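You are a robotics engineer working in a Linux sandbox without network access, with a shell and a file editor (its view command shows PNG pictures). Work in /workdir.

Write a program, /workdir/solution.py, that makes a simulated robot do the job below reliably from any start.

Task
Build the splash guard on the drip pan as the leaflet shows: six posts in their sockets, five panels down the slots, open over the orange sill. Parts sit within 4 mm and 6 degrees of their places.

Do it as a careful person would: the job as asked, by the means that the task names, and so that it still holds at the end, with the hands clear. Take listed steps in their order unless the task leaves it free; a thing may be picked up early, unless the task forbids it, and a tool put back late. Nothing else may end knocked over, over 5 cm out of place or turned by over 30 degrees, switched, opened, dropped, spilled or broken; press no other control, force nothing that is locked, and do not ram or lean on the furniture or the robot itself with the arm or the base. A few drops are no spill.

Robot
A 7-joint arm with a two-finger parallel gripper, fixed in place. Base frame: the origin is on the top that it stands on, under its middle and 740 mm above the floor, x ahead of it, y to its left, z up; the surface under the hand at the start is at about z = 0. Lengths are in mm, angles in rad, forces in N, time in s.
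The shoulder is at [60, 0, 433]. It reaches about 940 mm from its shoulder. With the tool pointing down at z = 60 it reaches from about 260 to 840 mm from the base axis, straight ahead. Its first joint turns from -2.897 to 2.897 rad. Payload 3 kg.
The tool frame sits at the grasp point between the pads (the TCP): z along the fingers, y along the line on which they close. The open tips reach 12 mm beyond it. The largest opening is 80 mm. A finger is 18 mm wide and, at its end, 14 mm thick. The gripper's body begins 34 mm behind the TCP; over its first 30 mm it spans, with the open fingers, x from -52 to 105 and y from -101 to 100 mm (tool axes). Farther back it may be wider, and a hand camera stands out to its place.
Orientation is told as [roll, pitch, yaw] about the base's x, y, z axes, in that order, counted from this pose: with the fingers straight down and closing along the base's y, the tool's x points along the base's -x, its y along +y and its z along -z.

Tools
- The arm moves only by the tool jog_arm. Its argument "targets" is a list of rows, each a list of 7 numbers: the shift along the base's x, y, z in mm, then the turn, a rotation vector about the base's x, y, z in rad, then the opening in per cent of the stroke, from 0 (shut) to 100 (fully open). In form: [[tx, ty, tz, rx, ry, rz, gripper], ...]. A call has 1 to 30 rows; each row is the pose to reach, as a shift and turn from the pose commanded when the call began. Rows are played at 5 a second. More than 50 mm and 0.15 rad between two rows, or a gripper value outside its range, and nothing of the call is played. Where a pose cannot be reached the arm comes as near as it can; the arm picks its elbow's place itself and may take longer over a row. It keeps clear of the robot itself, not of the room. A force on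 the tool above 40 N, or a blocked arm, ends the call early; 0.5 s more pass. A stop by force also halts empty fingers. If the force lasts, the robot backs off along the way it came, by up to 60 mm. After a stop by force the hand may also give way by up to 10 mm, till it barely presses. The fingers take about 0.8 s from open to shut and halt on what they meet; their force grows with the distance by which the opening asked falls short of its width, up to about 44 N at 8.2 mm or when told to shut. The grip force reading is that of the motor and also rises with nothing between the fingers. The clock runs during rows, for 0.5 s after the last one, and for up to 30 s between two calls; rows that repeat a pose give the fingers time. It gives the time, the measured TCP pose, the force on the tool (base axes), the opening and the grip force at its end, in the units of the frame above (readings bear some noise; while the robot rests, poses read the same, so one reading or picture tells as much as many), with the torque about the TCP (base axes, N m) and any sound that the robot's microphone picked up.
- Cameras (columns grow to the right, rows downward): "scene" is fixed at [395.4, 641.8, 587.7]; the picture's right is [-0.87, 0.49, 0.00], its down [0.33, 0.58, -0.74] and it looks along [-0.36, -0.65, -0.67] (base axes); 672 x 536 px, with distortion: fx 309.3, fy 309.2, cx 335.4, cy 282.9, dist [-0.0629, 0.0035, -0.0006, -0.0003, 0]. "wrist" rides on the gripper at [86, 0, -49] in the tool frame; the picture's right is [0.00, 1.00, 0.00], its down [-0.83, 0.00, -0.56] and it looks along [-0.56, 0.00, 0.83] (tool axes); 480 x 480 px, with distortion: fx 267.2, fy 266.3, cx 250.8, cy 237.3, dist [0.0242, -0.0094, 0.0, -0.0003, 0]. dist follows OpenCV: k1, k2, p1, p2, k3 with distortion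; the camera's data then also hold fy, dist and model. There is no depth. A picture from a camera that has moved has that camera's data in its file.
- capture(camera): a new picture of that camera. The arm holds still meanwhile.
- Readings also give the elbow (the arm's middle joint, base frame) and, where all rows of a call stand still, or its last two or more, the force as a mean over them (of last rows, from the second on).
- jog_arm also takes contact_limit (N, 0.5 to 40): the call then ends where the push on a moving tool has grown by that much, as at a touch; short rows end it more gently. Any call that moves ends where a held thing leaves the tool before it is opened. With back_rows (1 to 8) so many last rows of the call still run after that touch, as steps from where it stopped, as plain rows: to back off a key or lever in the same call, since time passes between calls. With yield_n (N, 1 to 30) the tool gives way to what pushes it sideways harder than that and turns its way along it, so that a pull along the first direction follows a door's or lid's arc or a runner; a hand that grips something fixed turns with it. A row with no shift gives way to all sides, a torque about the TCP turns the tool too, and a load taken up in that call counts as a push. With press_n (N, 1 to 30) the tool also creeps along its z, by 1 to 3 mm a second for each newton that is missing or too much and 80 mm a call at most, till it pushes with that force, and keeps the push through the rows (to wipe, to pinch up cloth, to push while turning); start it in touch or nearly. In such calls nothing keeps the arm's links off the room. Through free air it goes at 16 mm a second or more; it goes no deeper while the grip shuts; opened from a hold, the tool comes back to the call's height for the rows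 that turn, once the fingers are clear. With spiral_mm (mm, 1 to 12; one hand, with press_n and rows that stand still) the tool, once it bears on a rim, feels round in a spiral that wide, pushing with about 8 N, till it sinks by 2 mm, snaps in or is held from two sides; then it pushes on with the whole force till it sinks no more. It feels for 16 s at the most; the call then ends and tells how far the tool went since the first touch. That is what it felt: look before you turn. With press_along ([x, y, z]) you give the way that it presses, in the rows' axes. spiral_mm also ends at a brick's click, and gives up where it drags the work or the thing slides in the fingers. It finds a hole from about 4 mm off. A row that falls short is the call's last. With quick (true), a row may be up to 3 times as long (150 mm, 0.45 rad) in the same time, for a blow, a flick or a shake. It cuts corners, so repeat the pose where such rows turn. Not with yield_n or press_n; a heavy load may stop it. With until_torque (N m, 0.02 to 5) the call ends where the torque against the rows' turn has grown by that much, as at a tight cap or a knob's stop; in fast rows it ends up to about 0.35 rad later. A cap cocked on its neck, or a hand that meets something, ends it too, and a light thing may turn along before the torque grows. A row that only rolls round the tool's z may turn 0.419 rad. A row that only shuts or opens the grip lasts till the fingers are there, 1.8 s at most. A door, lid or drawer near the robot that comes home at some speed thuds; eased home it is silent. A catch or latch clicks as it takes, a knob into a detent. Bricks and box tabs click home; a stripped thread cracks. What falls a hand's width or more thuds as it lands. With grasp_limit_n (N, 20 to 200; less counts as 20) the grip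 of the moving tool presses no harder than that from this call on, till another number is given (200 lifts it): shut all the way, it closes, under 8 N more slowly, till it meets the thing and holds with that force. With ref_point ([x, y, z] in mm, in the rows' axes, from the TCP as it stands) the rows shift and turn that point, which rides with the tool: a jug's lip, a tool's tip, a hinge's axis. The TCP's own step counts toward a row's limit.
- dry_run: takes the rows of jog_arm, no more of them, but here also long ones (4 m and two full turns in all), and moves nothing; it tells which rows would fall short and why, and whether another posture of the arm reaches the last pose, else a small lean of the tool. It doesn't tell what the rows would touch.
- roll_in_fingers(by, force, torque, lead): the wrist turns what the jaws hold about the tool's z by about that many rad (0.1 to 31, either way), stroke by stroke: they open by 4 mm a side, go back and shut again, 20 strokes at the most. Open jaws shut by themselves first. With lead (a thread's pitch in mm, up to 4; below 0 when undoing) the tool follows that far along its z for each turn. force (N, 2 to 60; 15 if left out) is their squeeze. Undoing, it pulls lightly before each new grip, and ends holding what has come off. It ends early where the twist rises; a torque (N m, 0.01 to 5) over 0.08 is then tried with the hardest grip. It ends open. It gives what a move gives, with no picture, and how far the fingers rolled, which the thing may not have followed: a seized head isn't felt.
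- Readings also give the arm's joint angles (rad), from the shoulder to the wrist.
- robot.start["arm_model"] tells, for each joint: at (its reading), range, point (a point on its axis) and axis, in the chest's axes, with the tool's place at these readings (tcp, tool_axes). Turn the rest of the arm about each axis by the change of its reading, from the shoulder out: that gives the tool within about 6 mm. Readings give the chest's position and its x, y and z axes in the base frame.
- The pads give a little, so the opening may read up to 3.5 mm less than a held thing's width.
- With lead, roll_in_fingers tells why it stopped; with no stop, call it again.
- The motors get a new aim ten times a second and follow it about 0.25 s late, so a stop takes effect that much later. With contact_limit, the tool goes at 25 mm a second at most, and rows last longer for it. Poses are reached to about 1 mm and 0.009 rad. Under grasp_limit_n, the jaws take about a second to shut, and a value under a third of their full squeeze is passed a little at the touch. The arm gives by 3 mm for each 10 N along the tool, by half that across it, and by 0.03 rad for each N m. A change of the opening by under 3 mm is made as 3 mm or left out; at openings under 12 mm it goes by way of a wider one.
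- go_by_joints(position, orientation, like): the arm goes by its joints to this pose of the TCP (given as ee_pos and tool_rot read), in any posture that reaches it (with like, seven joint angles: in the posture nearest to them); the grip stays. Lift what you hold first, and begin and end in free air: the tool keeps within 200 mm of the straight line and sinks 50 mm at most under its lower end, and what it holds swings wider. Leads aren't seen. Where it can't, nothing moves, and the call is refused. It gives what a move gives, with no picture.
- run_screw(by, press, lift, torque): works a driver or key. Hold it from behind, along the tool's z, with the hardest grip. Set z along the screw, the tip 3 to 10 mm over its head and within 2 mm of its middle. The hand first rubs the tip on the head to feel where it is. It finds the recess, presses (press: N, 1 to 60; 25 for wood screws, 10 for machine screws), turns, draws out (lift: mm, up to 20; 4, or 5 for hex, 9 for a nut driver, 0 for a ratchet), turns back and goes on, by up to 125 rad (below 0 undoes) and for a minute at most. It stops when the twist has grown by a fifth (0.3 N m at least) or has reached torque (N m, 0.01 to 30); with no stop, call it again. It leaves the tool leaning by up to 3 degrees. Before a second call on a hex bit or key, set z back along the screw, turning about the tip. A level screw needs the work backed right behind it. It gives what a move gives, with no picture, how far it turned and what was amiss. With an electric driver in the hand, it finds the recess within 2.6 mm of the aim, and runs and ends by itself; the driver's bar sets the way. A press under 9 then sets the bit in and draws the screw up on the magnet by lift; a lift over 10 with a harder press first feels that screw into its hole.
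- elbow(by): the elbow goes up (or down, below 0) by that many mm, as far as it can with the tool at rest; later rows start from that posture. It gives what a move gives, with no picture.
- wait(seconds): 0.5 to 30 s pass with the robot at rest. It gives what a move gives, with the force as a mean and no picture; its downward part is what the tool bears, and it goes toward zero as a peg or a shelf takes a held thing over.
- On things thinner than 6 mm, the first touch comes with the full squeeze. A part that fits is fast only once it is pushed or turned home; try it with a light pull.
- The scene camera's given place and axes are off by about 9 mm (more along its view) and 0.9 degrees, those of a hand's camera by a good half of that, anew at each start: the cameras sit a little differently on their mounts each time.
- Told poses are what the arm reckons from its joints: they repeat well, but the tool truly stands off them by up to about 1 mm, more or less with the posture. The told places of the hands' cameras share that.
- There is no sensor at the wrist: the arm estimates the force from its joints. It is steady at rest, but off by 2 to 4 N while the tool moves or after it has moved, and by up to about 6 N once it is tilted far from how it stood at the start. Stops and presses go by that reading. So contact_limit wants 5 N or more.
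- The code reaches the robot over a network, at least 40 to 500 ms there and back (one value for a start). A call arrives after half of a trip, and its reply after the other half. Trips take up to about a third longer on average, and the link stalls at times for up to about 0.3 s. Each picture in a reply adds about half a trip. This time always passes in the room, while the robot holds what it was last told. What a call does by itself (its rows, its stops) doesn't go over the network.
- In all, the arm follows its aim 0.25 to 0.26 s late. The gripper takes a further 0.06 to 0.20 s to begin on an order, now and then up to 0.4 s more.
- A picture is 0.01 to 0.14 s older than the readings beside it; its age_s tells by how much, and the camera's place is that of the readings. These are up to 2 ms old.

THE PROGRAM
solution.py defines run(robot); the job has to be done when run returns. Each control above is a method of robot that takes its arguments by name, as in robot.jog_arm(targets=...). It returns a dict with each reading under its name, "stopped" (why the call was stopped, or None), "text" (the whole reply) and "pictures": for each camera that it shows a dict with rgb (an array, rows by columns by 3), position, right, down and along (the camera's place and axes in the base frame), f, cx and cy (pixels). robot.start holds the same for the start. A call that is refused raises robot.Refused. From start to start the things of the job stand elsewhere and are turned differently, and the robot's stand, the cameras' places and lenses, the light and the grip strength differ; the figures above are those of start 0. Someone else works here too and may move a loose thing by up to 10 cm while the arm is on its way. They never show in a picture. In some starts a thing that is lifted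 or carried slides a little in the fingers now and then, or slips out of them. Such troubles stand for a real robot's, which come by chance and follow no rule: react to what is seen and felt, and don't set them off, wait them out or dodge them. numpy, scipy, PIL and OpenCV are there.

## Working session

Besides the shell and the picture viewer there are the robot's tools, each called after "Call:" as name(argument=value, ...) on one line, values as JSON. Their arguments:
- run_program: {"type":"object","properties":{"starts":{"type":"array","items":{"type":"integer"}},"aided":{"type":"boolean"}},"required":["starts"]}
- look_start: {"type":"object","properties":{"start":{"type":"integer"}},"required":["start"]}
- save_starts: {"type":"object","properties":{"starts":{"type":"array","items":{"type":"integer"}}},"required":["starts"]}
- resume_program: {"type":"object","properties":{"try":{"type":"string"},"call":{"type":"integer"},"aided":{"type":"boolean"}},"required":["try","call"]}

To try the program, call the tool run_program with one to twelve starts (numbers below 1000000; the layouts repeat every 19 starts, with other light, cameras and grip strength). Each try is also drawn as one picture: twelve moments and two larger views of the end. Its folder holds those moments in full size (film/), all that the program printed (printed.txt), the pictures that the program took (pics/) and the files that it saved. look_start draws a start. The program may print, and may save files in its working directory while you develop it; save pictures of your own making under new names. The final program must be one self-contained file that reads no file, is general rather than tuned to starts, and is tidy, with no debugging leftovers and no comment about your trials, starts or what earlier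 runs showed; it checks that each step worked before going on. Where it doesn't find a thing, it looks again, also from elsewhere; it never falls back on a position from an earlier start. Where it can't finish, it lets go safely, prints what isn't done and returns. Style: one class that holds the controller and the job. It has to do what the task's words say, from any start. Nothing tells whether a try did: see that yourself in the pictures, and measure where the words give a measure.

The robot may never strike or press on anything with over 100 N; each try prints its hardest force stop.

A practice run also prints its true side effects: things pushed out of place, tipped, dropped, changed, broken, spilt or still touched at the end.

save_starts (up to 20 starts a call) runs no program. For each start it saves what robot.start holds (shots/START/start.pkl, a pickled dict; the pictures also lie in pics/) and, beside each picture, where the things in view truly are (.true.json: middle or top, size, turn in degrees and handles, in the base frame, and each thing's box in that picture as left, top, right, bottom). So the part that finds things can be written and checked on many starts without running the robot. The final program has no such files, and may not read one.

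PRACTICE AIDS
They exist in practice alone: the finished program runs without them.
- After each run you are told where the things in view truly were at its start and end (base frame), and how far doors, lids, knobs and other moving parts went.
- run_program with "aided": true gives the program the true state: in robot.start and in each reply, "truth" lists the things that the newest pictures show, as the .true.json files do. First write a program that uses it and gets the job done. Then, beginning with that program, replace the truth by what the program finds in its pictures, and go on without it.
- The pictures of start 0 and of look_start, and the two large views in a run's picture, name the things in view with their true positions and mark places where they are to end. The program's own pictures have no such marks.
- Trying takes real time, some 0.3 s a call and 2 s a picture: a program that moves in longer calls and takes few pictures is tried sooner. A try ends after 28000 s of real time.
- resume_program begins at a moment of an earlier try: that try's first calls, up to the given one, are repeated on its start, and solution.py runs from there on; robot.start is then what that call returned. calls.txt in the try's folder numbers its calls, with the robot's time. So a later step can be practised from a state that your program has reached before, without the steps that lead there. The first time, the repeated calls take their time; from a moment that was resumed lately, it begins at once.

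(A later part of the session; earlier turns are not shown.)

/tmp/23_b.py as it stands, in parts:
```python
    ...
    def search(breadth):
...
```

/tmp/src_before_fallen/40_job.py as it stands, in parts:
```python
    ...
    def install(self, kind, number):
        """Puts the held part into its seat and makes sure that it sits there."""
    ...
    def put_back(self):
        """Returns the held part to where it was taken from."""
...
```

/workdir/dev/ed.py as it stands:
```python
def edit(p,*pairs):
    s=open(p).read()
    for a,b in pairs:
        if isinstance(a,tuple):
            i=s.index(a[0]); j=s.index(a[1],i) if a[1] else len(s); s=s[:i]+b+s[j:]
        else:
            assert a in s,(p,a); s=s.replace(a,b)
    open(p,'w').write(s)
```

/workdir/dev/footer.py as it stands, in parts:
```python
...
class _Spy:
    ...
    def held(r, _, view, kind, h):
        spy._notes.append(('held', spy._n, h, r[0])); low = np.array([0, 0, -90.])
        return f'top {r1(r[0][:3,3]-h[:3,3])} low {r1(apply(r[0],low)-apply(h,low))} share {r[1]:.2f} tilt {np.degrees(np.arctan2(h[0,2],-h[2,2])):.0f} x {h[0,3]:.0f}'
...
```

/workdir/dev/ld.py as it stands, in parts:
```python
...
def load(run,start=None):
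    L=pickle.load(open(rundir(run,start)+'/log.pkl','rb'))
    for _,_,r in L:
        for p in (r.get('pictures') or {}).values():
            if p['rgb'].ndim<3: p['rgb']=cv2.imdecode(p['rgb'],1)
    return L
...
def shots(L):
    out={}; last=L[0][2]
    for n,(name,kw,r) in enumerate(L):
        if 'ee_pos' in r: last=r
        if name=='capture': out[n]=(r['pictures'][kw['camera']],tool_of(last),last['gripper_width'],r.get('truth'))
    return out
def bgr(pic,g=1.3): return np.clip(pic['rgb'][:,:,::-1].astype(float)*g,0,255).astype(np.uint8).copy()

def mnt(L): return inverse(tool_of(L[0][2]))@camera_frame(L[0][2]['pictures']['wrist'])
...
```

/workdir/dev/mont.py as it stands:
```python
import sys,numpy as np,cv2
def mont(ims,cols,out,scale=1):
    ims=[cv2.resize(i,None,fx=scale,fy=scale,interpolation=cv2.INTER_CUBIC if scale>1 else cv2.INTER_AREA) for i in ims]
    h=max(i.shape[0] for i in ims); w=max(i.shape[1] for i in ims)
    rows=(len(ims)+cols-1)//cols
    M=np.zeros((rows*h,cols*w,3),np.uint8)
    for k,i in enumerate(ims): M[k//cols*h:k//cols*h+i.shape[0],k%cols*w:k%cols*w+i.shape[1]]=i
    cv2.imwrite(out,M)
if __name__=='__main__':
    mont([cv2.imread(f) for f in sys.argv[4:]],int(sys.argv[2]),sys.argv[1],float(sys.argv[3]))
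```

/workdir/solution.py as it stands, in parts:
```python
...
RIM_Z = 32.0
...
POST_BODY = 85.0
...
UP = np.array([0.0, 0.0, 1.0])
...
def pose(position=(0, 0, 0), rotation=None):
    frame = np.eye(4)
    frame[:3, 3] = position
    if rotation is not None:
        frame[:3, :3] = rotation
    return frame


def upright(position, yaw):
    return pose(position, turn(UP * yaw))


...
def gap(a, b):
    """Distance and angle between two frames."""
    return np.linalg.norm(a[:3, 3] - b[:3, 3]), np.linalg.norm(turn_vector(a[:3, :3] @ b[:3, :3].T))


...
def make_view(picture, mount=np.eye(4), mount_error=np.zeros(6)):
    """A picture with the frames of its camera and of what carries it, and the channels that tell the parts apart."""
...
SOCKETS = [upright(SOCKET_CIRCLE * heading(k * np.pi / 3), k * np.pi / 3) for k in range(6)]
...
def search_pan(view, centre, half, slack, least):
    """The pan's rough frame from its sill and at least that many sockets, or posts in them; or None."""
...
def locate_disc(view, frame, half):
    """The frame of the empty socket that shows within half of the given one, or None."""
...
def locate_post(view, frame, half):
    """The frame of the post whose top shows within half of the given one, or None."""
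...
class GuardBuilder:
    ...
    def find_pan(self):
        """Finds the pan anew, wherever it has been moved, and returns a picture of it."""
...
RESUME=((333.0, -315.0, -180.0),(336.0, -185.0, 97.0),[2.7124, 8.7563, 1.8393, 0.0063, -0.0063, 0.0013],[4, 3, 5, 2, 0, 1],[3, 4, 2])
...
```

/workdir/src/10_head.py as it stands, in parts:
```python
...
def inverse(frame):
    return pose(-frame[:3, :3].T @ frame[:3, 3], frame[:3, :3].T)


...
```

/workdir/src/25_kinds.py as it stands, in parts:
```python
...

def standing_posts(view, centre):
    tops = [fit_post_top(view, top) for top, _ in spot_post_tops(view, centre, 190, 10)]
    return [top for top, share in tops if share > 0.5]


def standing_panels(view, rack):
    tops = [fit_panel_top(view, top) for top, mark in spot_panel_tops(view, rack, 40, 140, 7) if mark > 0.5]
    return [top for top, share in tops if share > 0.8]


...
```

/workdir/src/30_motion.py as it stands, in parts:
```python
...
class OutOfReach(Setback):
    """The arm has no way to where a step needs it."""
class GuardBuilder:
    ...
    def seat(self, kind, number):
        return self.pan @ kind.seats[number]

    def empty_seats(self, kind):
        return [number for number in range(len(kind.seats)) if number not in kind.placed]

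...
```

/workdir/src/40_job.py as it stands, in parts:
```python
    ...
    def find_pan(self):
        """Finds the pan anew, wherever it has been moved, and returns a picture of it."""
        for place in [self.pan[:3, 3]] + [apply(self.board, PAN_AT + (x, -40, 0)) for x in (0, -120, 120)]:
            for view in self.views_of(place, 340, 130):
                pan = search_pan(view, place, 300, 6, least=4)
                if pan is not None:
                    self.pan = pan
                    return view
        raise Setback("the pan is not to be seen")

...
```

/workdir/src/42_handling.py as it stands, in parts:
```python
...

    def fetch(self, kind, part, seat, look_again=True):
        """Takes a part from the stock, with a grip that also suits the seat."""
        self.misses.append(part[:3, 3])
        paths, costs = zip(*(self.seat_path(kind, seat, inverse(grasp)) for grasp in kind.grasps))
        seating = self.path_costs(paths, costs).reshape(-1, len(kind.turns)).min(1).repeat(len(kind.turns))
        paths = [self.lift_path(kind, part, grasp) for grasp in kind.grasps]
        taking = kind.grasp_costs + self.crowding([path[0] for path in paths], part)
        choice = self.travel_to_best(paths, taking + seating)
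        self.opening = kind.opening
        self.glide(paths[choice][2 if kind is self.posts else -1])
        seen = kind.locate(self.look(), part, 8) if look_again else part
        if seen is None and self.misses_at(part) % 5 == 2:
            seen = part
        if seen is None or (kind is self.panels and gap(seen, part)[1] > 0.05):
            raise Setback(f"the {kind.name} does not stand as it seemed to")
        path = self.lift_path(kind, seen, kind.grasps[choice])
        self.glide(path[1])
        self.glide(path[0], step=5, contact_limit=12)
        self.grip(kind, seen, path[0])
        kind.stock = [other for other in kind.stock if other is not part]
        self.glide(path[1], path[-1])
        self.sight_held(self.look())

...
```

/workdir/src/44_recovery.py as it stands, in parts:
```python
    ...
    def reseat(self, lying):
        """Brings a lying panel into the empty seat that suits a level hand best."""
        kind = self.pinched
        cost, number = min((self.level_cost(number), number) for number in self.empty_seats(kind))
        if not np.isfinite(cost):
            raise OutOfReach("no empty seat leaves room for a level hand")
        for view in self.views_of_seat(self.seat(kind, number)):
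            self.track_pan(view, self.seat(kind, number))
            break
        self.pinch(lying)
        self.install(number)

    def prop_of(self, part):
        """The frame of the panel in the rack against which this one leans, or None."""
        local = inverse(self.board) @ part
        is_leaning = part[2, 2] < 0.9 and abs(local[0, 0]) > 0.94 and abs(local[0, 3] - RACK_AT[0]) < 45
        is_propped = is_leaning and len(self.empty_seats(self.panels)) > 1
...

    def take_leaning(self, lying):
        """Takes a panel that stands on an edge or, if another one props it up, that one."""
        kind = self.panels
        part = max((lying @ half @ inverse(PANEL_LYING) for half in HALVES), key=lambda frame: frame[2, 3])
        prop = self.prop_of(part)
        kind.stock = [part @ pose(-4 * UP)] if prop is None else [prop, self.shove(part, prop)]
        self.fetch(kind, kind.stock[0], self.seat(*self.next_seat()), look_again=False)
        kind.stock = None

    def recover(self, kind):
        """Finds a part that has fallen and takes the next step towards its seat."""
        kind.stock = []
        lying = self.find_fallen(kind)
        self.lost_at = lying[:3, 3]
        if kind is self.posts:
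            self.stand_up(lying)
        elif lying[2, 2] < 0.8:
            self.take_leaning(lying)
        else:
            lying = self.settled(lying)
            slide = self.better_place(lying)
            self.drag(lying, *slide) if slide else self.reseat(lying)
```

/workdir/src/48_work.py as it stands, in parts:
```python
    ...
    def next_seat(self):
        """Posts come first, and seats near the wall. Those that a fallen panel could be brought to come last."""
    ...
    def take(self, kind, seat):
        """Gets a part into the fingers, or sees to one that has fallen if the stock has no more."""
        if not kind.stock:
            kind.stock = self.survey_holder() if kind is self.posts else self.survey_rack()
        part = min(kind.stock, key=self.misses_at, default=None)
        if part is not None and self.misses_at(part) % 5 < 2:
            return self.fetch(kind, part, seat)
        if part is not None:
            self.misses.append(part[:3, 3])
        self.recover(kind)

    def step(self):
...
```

```bash
cd /workdir && cat src/20_vision.py
```

```text
# ---------------------------------------------------------------- pictures

def camera_frame(picture):
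    axes = np.c_[picture["right"], picture["down"], picture["along"]]
    return pose(picture["position"], Rotation.from_matrix(axes).as_matrix())


def make_view(picture, mount=np.eye(4), mount_error=np.zeros(6)):
    """A picture with the frames of its camera and of what carries it, and the channels that tell the parts apart."""
    rgb, told = picture["rgb"].astype(np.float32), camera_frame(picture)
    fx, fy = picture["f"], picture.get("fy", picture["f"])
    matrix = np.array([[fx, 0, picture["cx"]], [0, fy, picture["cy"]], [0, 0, 1]])
    red, green, blue = np.moveaxis(rgb, 2, 0)
    is_blue = ((blue > 1.25 * red + 4) & (blue > 1.15 * green + 2)).astype(np.float32)
    return Record(told=told, frame=nudged(told, mount_error), tool=told @ inverse(mount), matrix=matrix,
                  distortion=np.array(picture.get("dist", np.zeros(5)), float), rgb=rgb, gray=rgb.mean(2),
                  blue=blue - 0.75 * red, white=np.log(0.7 * blue + 0.3 * green + 10),
                  pale=np.log(blue + 10) - 0.55 * np.log(red + 10) - 0.5 * is_blue, is_blue=is_blue,
                  is_orange=((red > 1.55 * green + 6) & (red > 2.2 * blue) & (red > 60)).astype(np.float32))


def project(view, points):
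    local = (np.asarray(points, float) - view.frame[:3, 3]) @ view.frame[:3, :3]
    depth = np.maximum(local[..., 2], 1e-3)
    x, y = local[..., 0] / depth, local[..., 1] / depth
    r2 = np.minimum(x * x + y * y, 3.0)
    k1, k2, p1, p2, k3 = view.distortion
    radial = 1 + r2 * (k1 + r2 * (k2 + r2 * k3))
    u = x * radial + 2 * p1 * x * y + p2 * (r2 + 2 * x * x)
    v = y * radial + p1 * (r2 + 2 * y * y) + 2 * p2 * x * y
    return np.stack([view.matrix[0, 0] * u + view.matrix[0, 2], view.matrix[1, 1] * v + view.matrix[1, 2]], -1)


def in_picture(view, pixels, border=3):
    size = np.array(view.gray.shape[::-1])
    return ((pixels > border) & (pixels < size - 1 - border)).all(-1)


def sample(image, pixels):
    """The image's values at a table of pixels."""
    pixels = pixels.astype(np.float32)
    return cv2.remap(image, pixels[..., 0], pixels[..., 1], cv2.INTER_LINEAR, borderMode=cv2.BORDER_REPLICATE)


def plan_grid(frame, half_x, half_y, step):
    """Points of the frame's x-y plane, laid out as a picture."""
    x, y = np.meshgrid(np.arange(-half_x, half_x + step / 2, step), np.arange(-half_y, half_y + step / 2, step))
    return apply(frame, np.stack([x, y, np.zeros_like(x)], -1))


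def rectify(view, image, grid):
    """The image as it lies on the grid's points, and where it covers them."""
    pixels = project(view, grid)
    return sample(image, pixels), in_picture(view, pixels, 1)


def match(image, template, floor):
    """Normalised correlation at each pixel; the floor keeps flat regions from scoring."""
    template = (template - template.mean()) / template.std()
    mean = cv2.blur(image, template.shape[::-1])
    variance = np.maximum(cv2.blur(image * image, template.shape[::-1]) - mean * mean, 0)
    return cv2.filter2D(image, -1, (template / template.size).astype(np.float32)) / np.sqrt(variance + floor ** 2)


def peaks(score, spacing, least, most):
    """The best local maxima, as (row, column)."""
    score, found = score.copy(), []
    while len(found) < most and score.max() > least:
        row, column = np.unravel_index(score.argmax(), score.shape)
        found.append((row, column))
        cv2.circle(score, (int(column), int(row)), int(spacing), -1, -1)
    return found


def outline(points, tangents, outwards):
    """Samples of an edge: where it is, how it runs and which way leads from its bright side to its dark side."""
    return np.stack(np.broadcast_arrays(points, tangents, outwards), -2).reshape(-1, 3, 3).astype(float)


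def segment(a, b, outward, count):
    a, b = np.asarray(a, float), np.asarray(b, float)
    return outline(a + np.outer((np.arange(count) + 0.5) / count, b - a), (b - a) / np.linalg.norm(b - a), outward)


def arc(radius, angles, height=0.0):
    return outline(radius * heading(angles) + UP * height, heading(np.asarray(angles) + np.pi / 2), heading(angles))


def moved(frame, edge):
    edge = edge @ frame[:3, :3].T
    edge[:, 0] += frame[:3, 3]
    return edge


def edge_means(values, edges):
    """From rows of values for the samples of all the edges, the mean over each edge."""
    counts = np.array([len(edge) for edge in edges])
    return np.add.reduceat(values, np.cumsum(counts) - counts, axis=1) / counts


def find_edges(view, image, edge, reach, contrast):
    """Where the picture shows each sample of the edge: pixels, normals and which were found.

    In an image of several channels any change of colour counts, whichever side is the brighter.
    """
    pixels = project(view, edge[:, 0])
    run = project(view, edge[:, 0] + 0.1 * edge[:, 1]) - pixels
    normals = run[:, ::-1] * (1, -1) / (np.linalg.norm(run, axis=1, keepdims=True) + 1e-9)
    side = ((project(view, edge[:, 0] + 0.1 * edge[:, 2]) - pixels) * normals).sum(1, keepdims=True)
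    normals = np.where(side < 0, -normals, normals)
    offsets = np.arange(-reach - 1.5, reach + 1.6, 0.25)
    profile = sample(image, pixels[:, None] + offsets[:, None] * normals[:, None])
    drop = -4 * ndimage.gaussian_filter1d(profile, 2.5, axis=1, order=1, mode="nearest")
    if image.ndim == 3:
        drop = np.sqrt((drop ** 2).mean(2))
    best = 6 + (drop * (1 - 0.4 * (offsets / reach) ** 2))[:, 6:-6].argmax(1)
    rows = np.arange(len(edge))
    for _ in range(3):
        best += (drop[rows, best + 1] > drop[rows, best]).astype(int) - (drop[rows, best - 1] > drop[rows, best])
    before, peak, after = drop[rows, best - 1], drop[rows, best], drop[rows, best + 1]
    bend = np.minimum(before - 2 * peak + after, -1e-6)
    offset = offsets[best] + 0.25 * np.clip(0.5 * (before - after) / bend, -1, 1)
    pixels = pixels + offset[:, None] * normals
    return pixels, normals, (peak > contrast) & (np.abs(offset) < reach) & in_picture(view, pixels)


def fit_edges(view, image, edge, frame, spread, reaches, contrast=2.0):
    """Moves the frame till its edge lies on the picture's.

    spread tells how far each of its six freedoms is expected to be off. Returns the frame and, for each
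    sample of the edge, whether the picture bears it out.
    """
    spread = np.r_[spread, 0.3]
    change = np.zeros(7)
    for reach in reaches:
        pixels, normals, found = find_edges(view, image, moved(nudged(frame, change * spread), edge), reach, contrast)

        def misses(trial):
            seen = project(view, apply(nudged(frame, trial * spread), edge[:, 0]))
            return ((seen - pixels) * normals).sum(1) + trial[6] * spread[6]

        def residuals(trial):
            miss = misses(trial)[found] / 0.5
            scale = max(reach / 2, 1.0)
            return np.r_[np.sign(miss) * scale * np.sqrt(np.log1p((miss / scale) ** 2)), trial]

        change = least_squares(residuals, change, max_nfev=12).x
    return nudged(frame, change * spread), found & (np.abs(misses(change)) < 0.9)


# ---------------------------------------------------------------- the pan
# Its frame lies in the middle of the rim's plane; socket k is at k * 60 degrees, the sill between sockets 5 and 0.

SOCKETS = [upright(SOCKET_CIRCLE * heading(k * np.pi / 3), k * np.pi / 3) for k in range(6)]
SOCKET_PLACES = np.array([socket[:3, 3] for socket in SOCKETS])
SILL = np.linspace(SOCKET_PLACES[5], SOCKET_PLACES[0], 12)[2:-2] + 14 * UP
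DISC_SAMPLES = 32
DISCS = np.concatenate([moved(socket, arc(DISC_RADIUS, np.arange(DISC_SAMPLES) * 2 * np.pi / DISC_SAMPLES))
                        for socket in SOCKETS])


def disc_scores(view, grid, step):
    """How much each grid point looks like a white disc with a dark hole."""
    flat, covered = rectify(view, np.log(view.gray + 10), grid)
    radius = np.linalg.norm(plan_grid(pose(), 16, 16, step), axis=2)
    template = cv2.GaussianBlur(((radius < DISC_RADIUS) & (radius > 7)).astype(np.float32), (0, 0), 1.5 / step)
    return match(flat, template, 0.12) * covered


def sill_scores(view, frame):
    """For each side of the pan, the share of it that is orange."""
    shares = np.linspace(0.25, 0.75, 9)[:, None, None]
    points = SOCKET_PLACES * (1 - shares) + np.roll(SOCKET_PLACES, 1, 0) * shares + 10 * UP
    pixels = project(view, apply(frame, points))
    return (sample(cv2.dilate(view.is_orange, np.ones((3, 3))), pixels) * in_picture(view, pixels)).mean(0)


def search_pan(view, centre, half, slack, least):
    """The pan's rough frame from its sill and at least that many sockets, or posts in them; or None."""
    step = 2.0
    grid = plan_grid(pose((centre[0], centre[1], RIM_Z)), half, half, step)
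    score = disc_scores(view, grid, step)
    found = [(grid[spot], score[spot]) for spot in peaks(score, 20 / step, 0.3, 40)]
    tops = spot_post_tops(view, (centre[0], centre[1], RIM_Z + POST_BODY), half, 16, 1.5)
    found += [(top[:3, 3] - POST_BODY * UP, mark) for top, mark in tops]
    if len(found) < least:
        return None
    places, marks = map(np.array, zip(*found))
    best, best_mark = None, 0.0
    for a in places:
        for b in places[np.abs(np.linalg.norm(places - a, axis=1) - SOCKET_CIRCLE) < slack]:
            yaw = math.atan2(*(b - a)[1::-1]) - 2 * np.pi / 3
            frame = upright((a + b) / 2 - SOCKET_CIRCLE * math.cos(np.pi / 6) * heading(yaw + np.pi / 6), yaw)
            distances = np.linalg.norm(apply(frame, SOCKET_PLACES)[:, None] - places, axis=2)
            near, nearest = distances.min(1) < 1.5 * slack, distances.argmin(1)
            if near.sum() < least:
                continue
            frame = align(SOCKET_PLACES[near], places[nearest[near]])
            sill = sill_scores(view, frame)
            mark = marks[nearest[near]].sum() + 2 * sill.max()
            if sill.max() > 0.5 and mark > best_mark:
                best, best_mark = frame @ upright((0, 0, 0), sill.argmax() * np.pi / 3), mark
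    return best


def align(model, seen, weights=None):
    """The upright frame that lays the model's points on those seen."""
    middles = [np.average(points, 0, weights) for points in (model, seen)]
    a, b = (model - middles[0]) @ (1, 1j, 0), (seen - middles[1]) @ (1, 1j, 0)
    yaw = np.angle(np.average(b * a.conj(), weights=weights))
    return upright(middles[1] - turn(UP * yaw) @ middles[0], yaw)


def spot_sockets(view, frame, half):
    """The sockets that show near where the frame has them: their numbers and pixels."""
    numbers, pixels = [], []
    for k, socket in enumerate(SOCKETS):
        grid = plan_grid(frame @ socket, half + 16, half + 16, 1.0)
        score = disc_scores(view, grid, 1.0)[16:-16, 16:-16]
        for spot in peaks(score, 1, 0.45, 1):
            pixel = project(view, grid[16:-16, 16:-16][spot])
            if in_picture(view, pixel, 8):
                numbers.append(k)
                pixels.append(pixel)
    return numbers, np.array(pixels).reshape(-1, 2)


def disc_samples(numbers):
    return DISCS.reshape(6, DISC_SAMPLES, 3, 3)[list(numbers)].reshape(-1, 3, 3)


FINGER_TIPS = np.concatenate([segment((9, side * 42, FINGER_TIP), (9, side * 49, FINGER_TIP), (0, 0, -1), 30)
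                              for side in (-1, 1)])


def fit_mount(views, frame):
    """The hand camera's mounting error and the pan's frame, from views of the sockets and the open fingers."""
    spread = np.array([6, 6, 10, 0.012, 0.012, 0.012, 50, 50, 0.05, 0.004, 0.004, 0.3, 0.3, 3.0])
    spotted = [spot_sockets(view, frame, 26) for view in views]
    sights = [(view, numbers, pixels) for view, (numbers, pixels) in zip(views, spotted) if len(numbers) >= 2]
    if len(sights) < 3:
        return None

    def place(trial):
        for view in views:
            view.frame = nudged(view.told, trial[:6] * spread[:6])
        return nudged(frame, trial[6:12] * spread[6:12])

    def centre_misses(trial):
        pan = place(trial)
        return np.concatenate([(project(view, apply(pan, SOCKET_PLACES[numbers])) - pixels).ravel()
                               for view, numbers, pixels in sights] + [0.5 * trial])

    def edges(trial):
        """Each edge with its view, its image, and by how many pixels it seems shifted."""
        pan, (bloom, tip_shift) = place(trial), trial[12:] * spread[12:]
        return ([(view, view.gray, moved(pan, disc_samples(numbers)), bloom) for view, numbers, _ in sights]
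                + [(views[0], fingers, moved(views[0].tool, FINGER_TIPS), tip_shift)])

    def edge_misses(trial):
        misses = [((project(view, edge[:, 0]) - pixels) * normals).sum(1)[found] + shift
                  for (view, _, edge, shift), (pixels, normals, found) in zip(edges(trial), seen)]
        return np.concatenate(misses + [0.3 * trial])

    fingers = np.mean([view.gray for view in views], 0)
    change = least_squares(centre_misses, np.zeros(len(spread)), loss="soft_l1").x
    for tip_reach, loss in ((15.0, "soft_l1"), (4.0, "cauchy")):
        seen = [find_edges(view, image, edge, tip_reach if image is fingers else 2.5, 3.0)
                for view, image, edge, _ in edges(change)]
        result = least_squares(edge_misses, change, loss=loss, f_scale=0.4)
        change = result.x
    if np.percentile(np.abs(result.fun), 75) > 0.7:
        return None
    return change[:6] * spread[:6], place(change)


# ---------------------------------------------------------------- posts
# A post's frame lies in the middle of its top, z up along it, x through one of its three slots.

THIRDS = [upright((0, 0, 0), k * 2 * np.pi / 3) for k in range(3)]


def post_top_outline():
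    lip = math.sqrt(POST_RADIUS ** 2 - NOTCH_HALF ** 2)
    first = math.asin(NOTCH_HALF / POST_RADIUS) + 0.12
    third = np.concatenate([arc(POST_RADIUS - 0.1, np.linspace(first, 2 * np.pi / 3 - first, 10)),
                            segment((4, NOTCH_HALF, 0), (lip - 0.7, NOTCH_HALF, 0), (0, -1, 0), 6),
                            segment((4, -NOTCH_HALF, 0), (lip - 0.7, -NOTCH_HALF, 0), (0, 1, 0), 6),
                            segment((CORE_RADIUS, -2, 0), (CORE_RADIUS, 2, 0), (1, 0, 0), 3)])
    return np.concatenate([moved(frame, third) for frame in THIRDS])


POST_TOP = post_top_outline()


def post_top_template(yaw, step):
    points = plan_grid(upright((0, 0, 0), -yaw), 14, 14, step)
    depth = POST_RADIUS - np.linalg.norm(points, axis=2)
    for frame in THIRDS:
        local = apply(frame, points)
        depth = np.minimum(depth, np.maximum(CORE_RADIUS - local[..., 0], np.abs(local[..., 1]) - NOTCH_HALF))
    return np.clip(0.5 + depth / (1.5 * step), 0, 1)


def spot_post_tops(view, centre, half, most, step=1.0):
    """Frames and marks of the post tops that show at the centre's height around it, best first."""
    grid = plan_grid(pose(centre), half + 14, half + 14, step)
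    flat, covered = rectify(view, np.maximum(view.blue, 0), grid)
    yaws = np.arange(20) * np.pi / 30
    scores = np.array([match(flat, post_top_template(yaw, step), 4.0) for yaw in yaws]) * covered
    inner = round(14 / step)
    scores, grid = scores[:, inner:-inner, inner:-inner], grid[inner:-inner, inner:-inner]
    best = scores.max(0)
    return [(upright(grid[spot], yaws[scores[:, spot[0], spot[1]].argmax()]), best[spot])
            for spot in peaks(best, 24 / step, 0.5, most)]


def fit_post_top(view, frame):
    """The top's exact frame at the given height, and the share of its outline that shows."""
    frame, borne = fit_edges(view, view.blue, POST_TOP, frame, (3, 3, 0.01, 1e-4, 1e-4, 0.2), (3.0, 2.0, 1.5), 1.5)
    return frame, borne.mean()


def search_holder(views, centre, half):
    """The frame of the holder's grid of posts (x either way along it) and the share of them that shows blue."""
    step = 6.0
    grid = plan_grid(pose((centre[0], centre[1], 0)), half, half, step)
    blue, seen = 0.0, 0.5
    for view in views:
        for height in (40, 56, 72, 88, 104):
            flat, covered = rectify(view, cv2.blur(view.is_blue, (3, 3)), grid + height * UP)
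            blue, seen = blue + flat * covered, seen + covered
    columns = (blue / seen).astype(np.float32)
    best = (0.0, None)
    for yaw in np.arange(0, np.pi, np.pi / 60):
        offsets = HOLDER_GRID @ turn(UP * yaw)[:2, :2].T / step
        score = np.mean([ndimage.shift(columns, -offset[::-1], order=1) for offset in offsets], 0)
        if score.max() > best[0]:
            best = (score.max(), upright(grid[np.unravel_index(score.argmax(), score.shape)], yaw))
    return best[1], best[0]
```

```bash
cd /workdir && cat > /tmp/a.py <<'E'
exec(open('/workdir/dev/ld.py').read())
L=load(60,138); S=shots(L)
print(sorted(S)[:30])
mont([bgr(S[n][0],1.1) for n in (7,9,11,90,176,187) if n in S],3,'/tmp/m.png')
E
python3 /tmp/a.py
```

```text
[3, 7, 11, 15, 18, 20, 22, 26, 33, 35, 37, 42, 47, 49, 52, 54, 57, 61, 63, 67, 70, 72, 74, 76, 90, 100, 111, 122, 124, 135]
```

View /tmp/m.png

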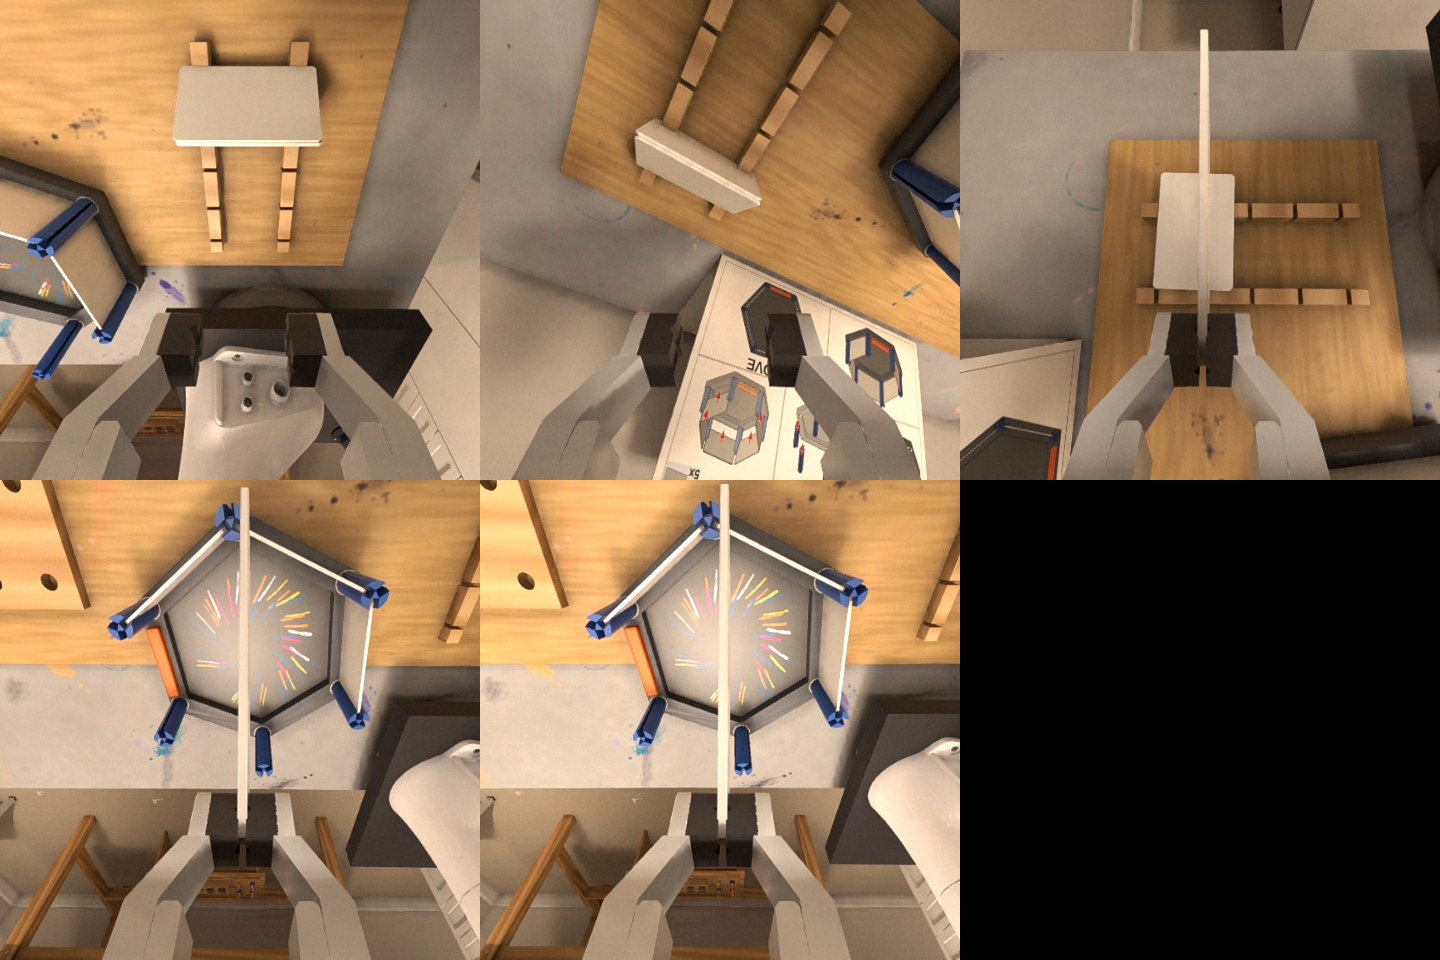

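```bash
cd /workdir && cat > dev/mk_pset.py <<'E'
exec(open('/workdir/dev/ld.py').read())
import re
out=[]
for d in sorted(glob.glob('/workdir/runs/0*')):
    run,st=int(d.split('/')[-1][:3]),int(d.split('start')[-1])
    if run<35: continue
    txt=open(d+'/printed.txt').read()
    ns=[int(x) for x in re.findall(r'^find_pan@(\d+)',txt,re.M)]
    m=re.search(r'^mount (\[.*?\])',txt,re.M)
    if m: me=np.array(eval(m[1])); ns=ns[1:]
    else:
        m=re.search(r'^RESUME=(\(.*\))',open(d+'/solution.py').read(),re.M)
        if not m: continue
        me=np.array(eval(m[1])[2])
    try: L=load(run,st)
    except Exception as e: print(d,e); continue
    S=shots(L)
    for n in ns[:12]:
        if n not in S: continue
        P=[x for x in S[n][3] or [] if 'pan' in x['name'].split()]
        if P: out.append((run,st,n,S[n][0],mnt(L) if 'wrist' in (L[0][2].get('pictures') or {}) else np.eye(4),me,upright(np.r_[P[0]['centre'][:2],RIM_Z],np.radians(P[0]['yaw']+300))))
pickle.dump(out,open('/workdir/dev/pset.pkl','wb')); print(len(out))
E
python3 dev/mk_pset.py; cat > dev/t_pan.py <<'E'
exec(open('/workdir/dev/ld.py').read())
import collections
C=collections.Counter()
for run,st,n,pic,m,me,T in pickle.load(open('/workdir/dev/pset.pkl','rb')):
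    v=make_view(pic,m,me)
    p=search_pan(v,T[:3,3],300,6,4)
    if p is None: print(run,st,n,'none'); continue
    d,a=gap(p,T)
    k=sum((locate_post(v,p@s@pose(UP*POST_BODY),5) is not None) or (locate_disc(v,p@s,5) is not None) for s in SOCKETS)
    bad=d>6 or a>0.04
    C[bad,k]+=1
    if bad or k<4: print(run,st,n,round(d,1),round(np.degrees(a),1),k)
print(sorted(C.items()))
E
python3 dev/t_pan.py
```

```text
/workdir/runs/035_start44 [Errno 2] No such file or directory: '/workdir/runs/035_start44/log.pkl'
/workdir/runs/038_start33 [Errno 2] No such file or directory: '/workdir/runs/038_start33/log.pkl'
/workdir/runs/039_start38 [Errno 2] No such file or directory: '/workdir/runs/039_start38/log.pkl'
/workdir/runs/039_start49 [Errno 2] No such file or directory: '/workdir/runs/039_start49/log.pkl'
/workdir/runs/039_start55 [Errno 2] No such file or directory: '/workdir/runs/039_start55/log.pkl'
/workdir/runs/040_start38 [Errno 2] No such file or directory: '/workdir/runs/040_start38/log.pkl'
/workdir/runs/040_start49 [Errno 2] No such file or directory: '/workdir/runs/040_start49/log.pkl'
/workdir/runs/040_start55 [Errno 2] No such file or directory: '/workdir/runs/040_start55/log.pkl'
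218
55 122 199 none
56 138 247 17.8 8.5 1
60 138 187 18.2 8.7 1
[((np.False_, 5), 7), ((np.False_, 6), 208), ((np.True_, 1), 2)]
```

```bash
cd /workdir && cat > /tmp/e.py <<'E'
exec(open('/workdir/dev/ed.py').read())
edit('/workdir/src/25_kinds.py',
("def standing_posts(view, centre):", '''def shows_pan(view, frame):
    """Whether the view bears the pan's frame out, by a socket or a post at most of its corners."""
    return sum(locate_disc(view, frame @ socket, 5) is not None
               or locate_post(view, frame @ socket @ pose(UP * POST_BODY), 5) is not None for socket in SOCKETS) > 3


def standing_posts(view, centre):'''),
("    return [top for top, share in tops if share > 0.8]", "    return [top for top, share in tops if share > 0.8 and abs((inverse(rack) @ top)[0, 3]) < 35]"))
edit('/workdir/src/40_job.py',("                if pan is not None:\n","                if pan is not None and (not self.calibrated or shows_pan(view, pan)):\n"))
edit('/workdir/src/44_recovery.py',("def take_leaning(self, lying):","def take_leaning(self, lying, seat):"),
("self.seat(*self.next_seat()), look_again","seat, look_again"),("def recover(self, kind):","def recover(self, kind, seat):"),
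("towards its seat","towards a seat"),
("self.take_leaning(lying)","self.take_leaning(lying, seat)"))
edit('/workdir/src/48_work.py',("        self.recover(kind)\n",'''        self.recover(kind, seat)

    def deliver(self, first):
        """Installs the held part in that seat or, if the grip does not allow it, in another; else puts it back."""
        for number in sorted(self.empty_seats(self.held.kind), key=lambda number: number != first):
            try:
                return self.install(number)
            except OutOfReach:
                if not self.held:
                    raise
        self.put_back()
        raise OutOfReach("no seat is within reach of this grip")
'''),
('''            try:
                self.install(number)
            except OutOfReach:
                self.put_back()
                raise
        return False''','''            self.deliver(number)
        return False'''))
E
python3 /tmp/e.py; python3 dev/wrap.py; python3 dev/mk.py 56 138 220
```

```text
DROPS=[]
STOP=99
RESUME=((333.0, -315.0, -180.0),(336.0, -185.0, 97.0),[2.7124, 8.7563, 1.8393, 0.0063, -0.0063, 0.0013],[4, 3, 5, 2, 0, 1],[3, 4, 2])
```

Call:
resume_program(try="056_start138", call=220, aided=true)

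```text
start 138: the program ran to its end; ended at 678 s after 167 calls; force stops 0; side effects: none; picture: runs/061_start138/film.png
truly, at the start (base frame, mm): hexagonal drip pan middle [335.0, -185.0, 27.0], turned 97.0 degrees; slotted corner post middle [703.0, -265.0, 60.0], turned 180.0 degrees; slotted corner post middle [638.0, -265.0, 60.0], turned -155.0 degrees; slotted corner post middle [573.0, -265.0, 60.0], turned -130.0 degrees; slotted corner post middle [703.0, -355.0, 60.0], turned -105.0 degrees; slotted corner post middle [638.0, -355.0, 60.0], turned -80.0 degrees; slotted corner post middle [573.0, -355.0, 60.0], turned -55.0 degrees; guard panel middle [33.0, -215.0, 48.0], turned 180.0 degrees; guard panel middle [33.0, -263.0, 48.0], turned 180.0 degrees; guard panel middle [33.0, -311.0, 48.0], turned 180.0 degrees; guard panel middle [33.0, -359.0, 48.0], turned 180.0 degrees; guard panel middle [33.0, -407.0, 48.0], turned 180.0 degrees; splash guard leaflet middle [333.0, -583.0, 133.0], turned 180.0 degrees; splash guard kit board middle [333.0, -315.0, 14.0], turned 180.0 degrees
truly, at the end (base frame, mm): hexagonal drip pan middle [342.0, -177.0, 27.0], turned 97.0 degrees; slotted corner post middle [450.0, -96.0, 66.0], turned 157.0 degrees; slotted corner post middle [466.0, -230.0, 66.0], turned -143.0 degrees; slotted corner post middle [358.0, -311.0, 66.0], turned 157.0 degrees; slotted corner post middle [325.0, -43.0, 66.0], turned 97.0 degrees; slotted corner post middle [218.0, -124.0, 66.0], turned 37.0 degrees; slotted corner post middle [234.0, -258.0, 66.0], turned 97.0 degrees; guard panel middle [226.0, -192.0, 72.0], turned -83.0 degrees; guard panel middle [413.0, -270.0, 72.0], turned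 -143.0 degrees; guard panel middle [297.0, -284.0, 72.0], turned 157.0 degrees; guard panel middle [271.0, -84.0, 72.0], turned -143.0 degrees; guard panel middle [388.0, -70.0, 72.0], turned -23.0 degrees; splash guard kit board middle [333.0, -314.0, 14.0], turned 180.0 degrees; splash guard leaflet middle [333.0, -583.0, 133.0], turned 180.0 degrees
```

```bash
cd /workdir && grep -v '^  #' runs/061*/printed.txt | head -60 | cut -c1-160; cat src/*.py > solution.py; cp solution.py final_backup.py; python3 -c "import ast;ast.parse(open('solution.py').read())"
```

```text
find_pan@3 [1.1, -0.2, 0.0] [0.0, 0.0, -0.2]
inspect@3 {0, 1, 2, 3, 4, 5} {2, 3, 4}
survey_rack@11 [[301.3, 40.7]]
locate_panel@15 NONE
Setback: the panel does not stand as it seemed to.
find_pan@21 [0.6, 0.5, 0.0] [0.0, 0.0, 0.0]
inspect@21 {0, 1, 2, 3, 4, 5} {2, 3, 4}
survey_rack@26 [[301.3, 40.8]]
locate_panel@30 NONE
Setback: stopped in row 7: the force on the tool changed by as much as was asked; the commanded pose now lies on the row's line, as far along as the tool got.
find_pan@41 [-1.3, -0.6, 0.0] [0.0, 0.0, 0.0]
inspect@41 {0, 1, 2, 3, 4, 5} {2, 3, 4}
survey_rack@45 [[300.9, 41.2]]
search_fallen@54 n=3 ([33.5, -381.5, 60.3], [48.1, -0.4, 0.0]) mark 0.99 truth ([34.0, -383.0, 58.0], 39, -180.0)
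search_fallen@60 n=3 ([32.6, -379.8, 61.5], [46.6, 0.0, -0.3]) mark 0.95 truth ([34.0, -383.0, 58.0], 39, -180.0)
shove@65 w=0.0
fit_held@74 top [0.6, 0.2, 0.6] low [0.7, 0.3, 0.8] share 0.65 tilt 45 x 46
fit_held@79 top [-0.1, 0.1, 0.1] low [-0.0, 0.1, 0.2] share 0.75 tilt 45 x 47
sight_corners@79 1:[-0.7, 0.4] 2:[-0.8, 0.3] 3:[-1.3, 0.3]
insert@81 proud 27.4
lower@89 press -0.2
install@91 == panel 1
survey_rack@99 []
search_fallen@106 n=3 ([9.5, -367.4, 30.5], [-0.6, 0.6, -2.3]) mark 0.99 truth ([10.0, -367.0, 30.0], 90, 179.0)
search_fallen@112 n=3 ([9.4, -366.2, 30.0], [1.0, -0.4, -1.5]) mark 1.00 truth ([10.0, -367.0, 30.0], 90, 179.0)
sight_corners@114 0:[-0.8, 0.3] 1:[-0.3, 0.3] 5:[-0.7, 0.4]
fit_held@124 top [-1.1, 0.2, -3.0] low [-0.9, 0.2, -3.0] share 0.75 tilt -11 x -0
pinch@124 w=79.0
fit_held@129 top [0.2, 0.5, 0.6] low [0.3, 0.5, -0.7] share 0.65 tilt -94 x -1
insert@131 proud 41.6
lower@140 press -1.1
Setback: the panel is not seen in its seat.
find_pan@153 [11.5, 2.0, 0.0] [0.0, 0.0, -0.3]
inspect@159 {0, 1, 2, 3, 4, 5} {0, 1, 2, 3, 4}
find_pan@167 [-0.8, 0.6, 0.0] [0.0, 0.0, 0.3]
inspect@167 {0, 1, 2, 3, 4, 5} {0, 1, 2, 3, 4}
The splash guard is built.
cpu 39
                                                                                                                                                                
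```

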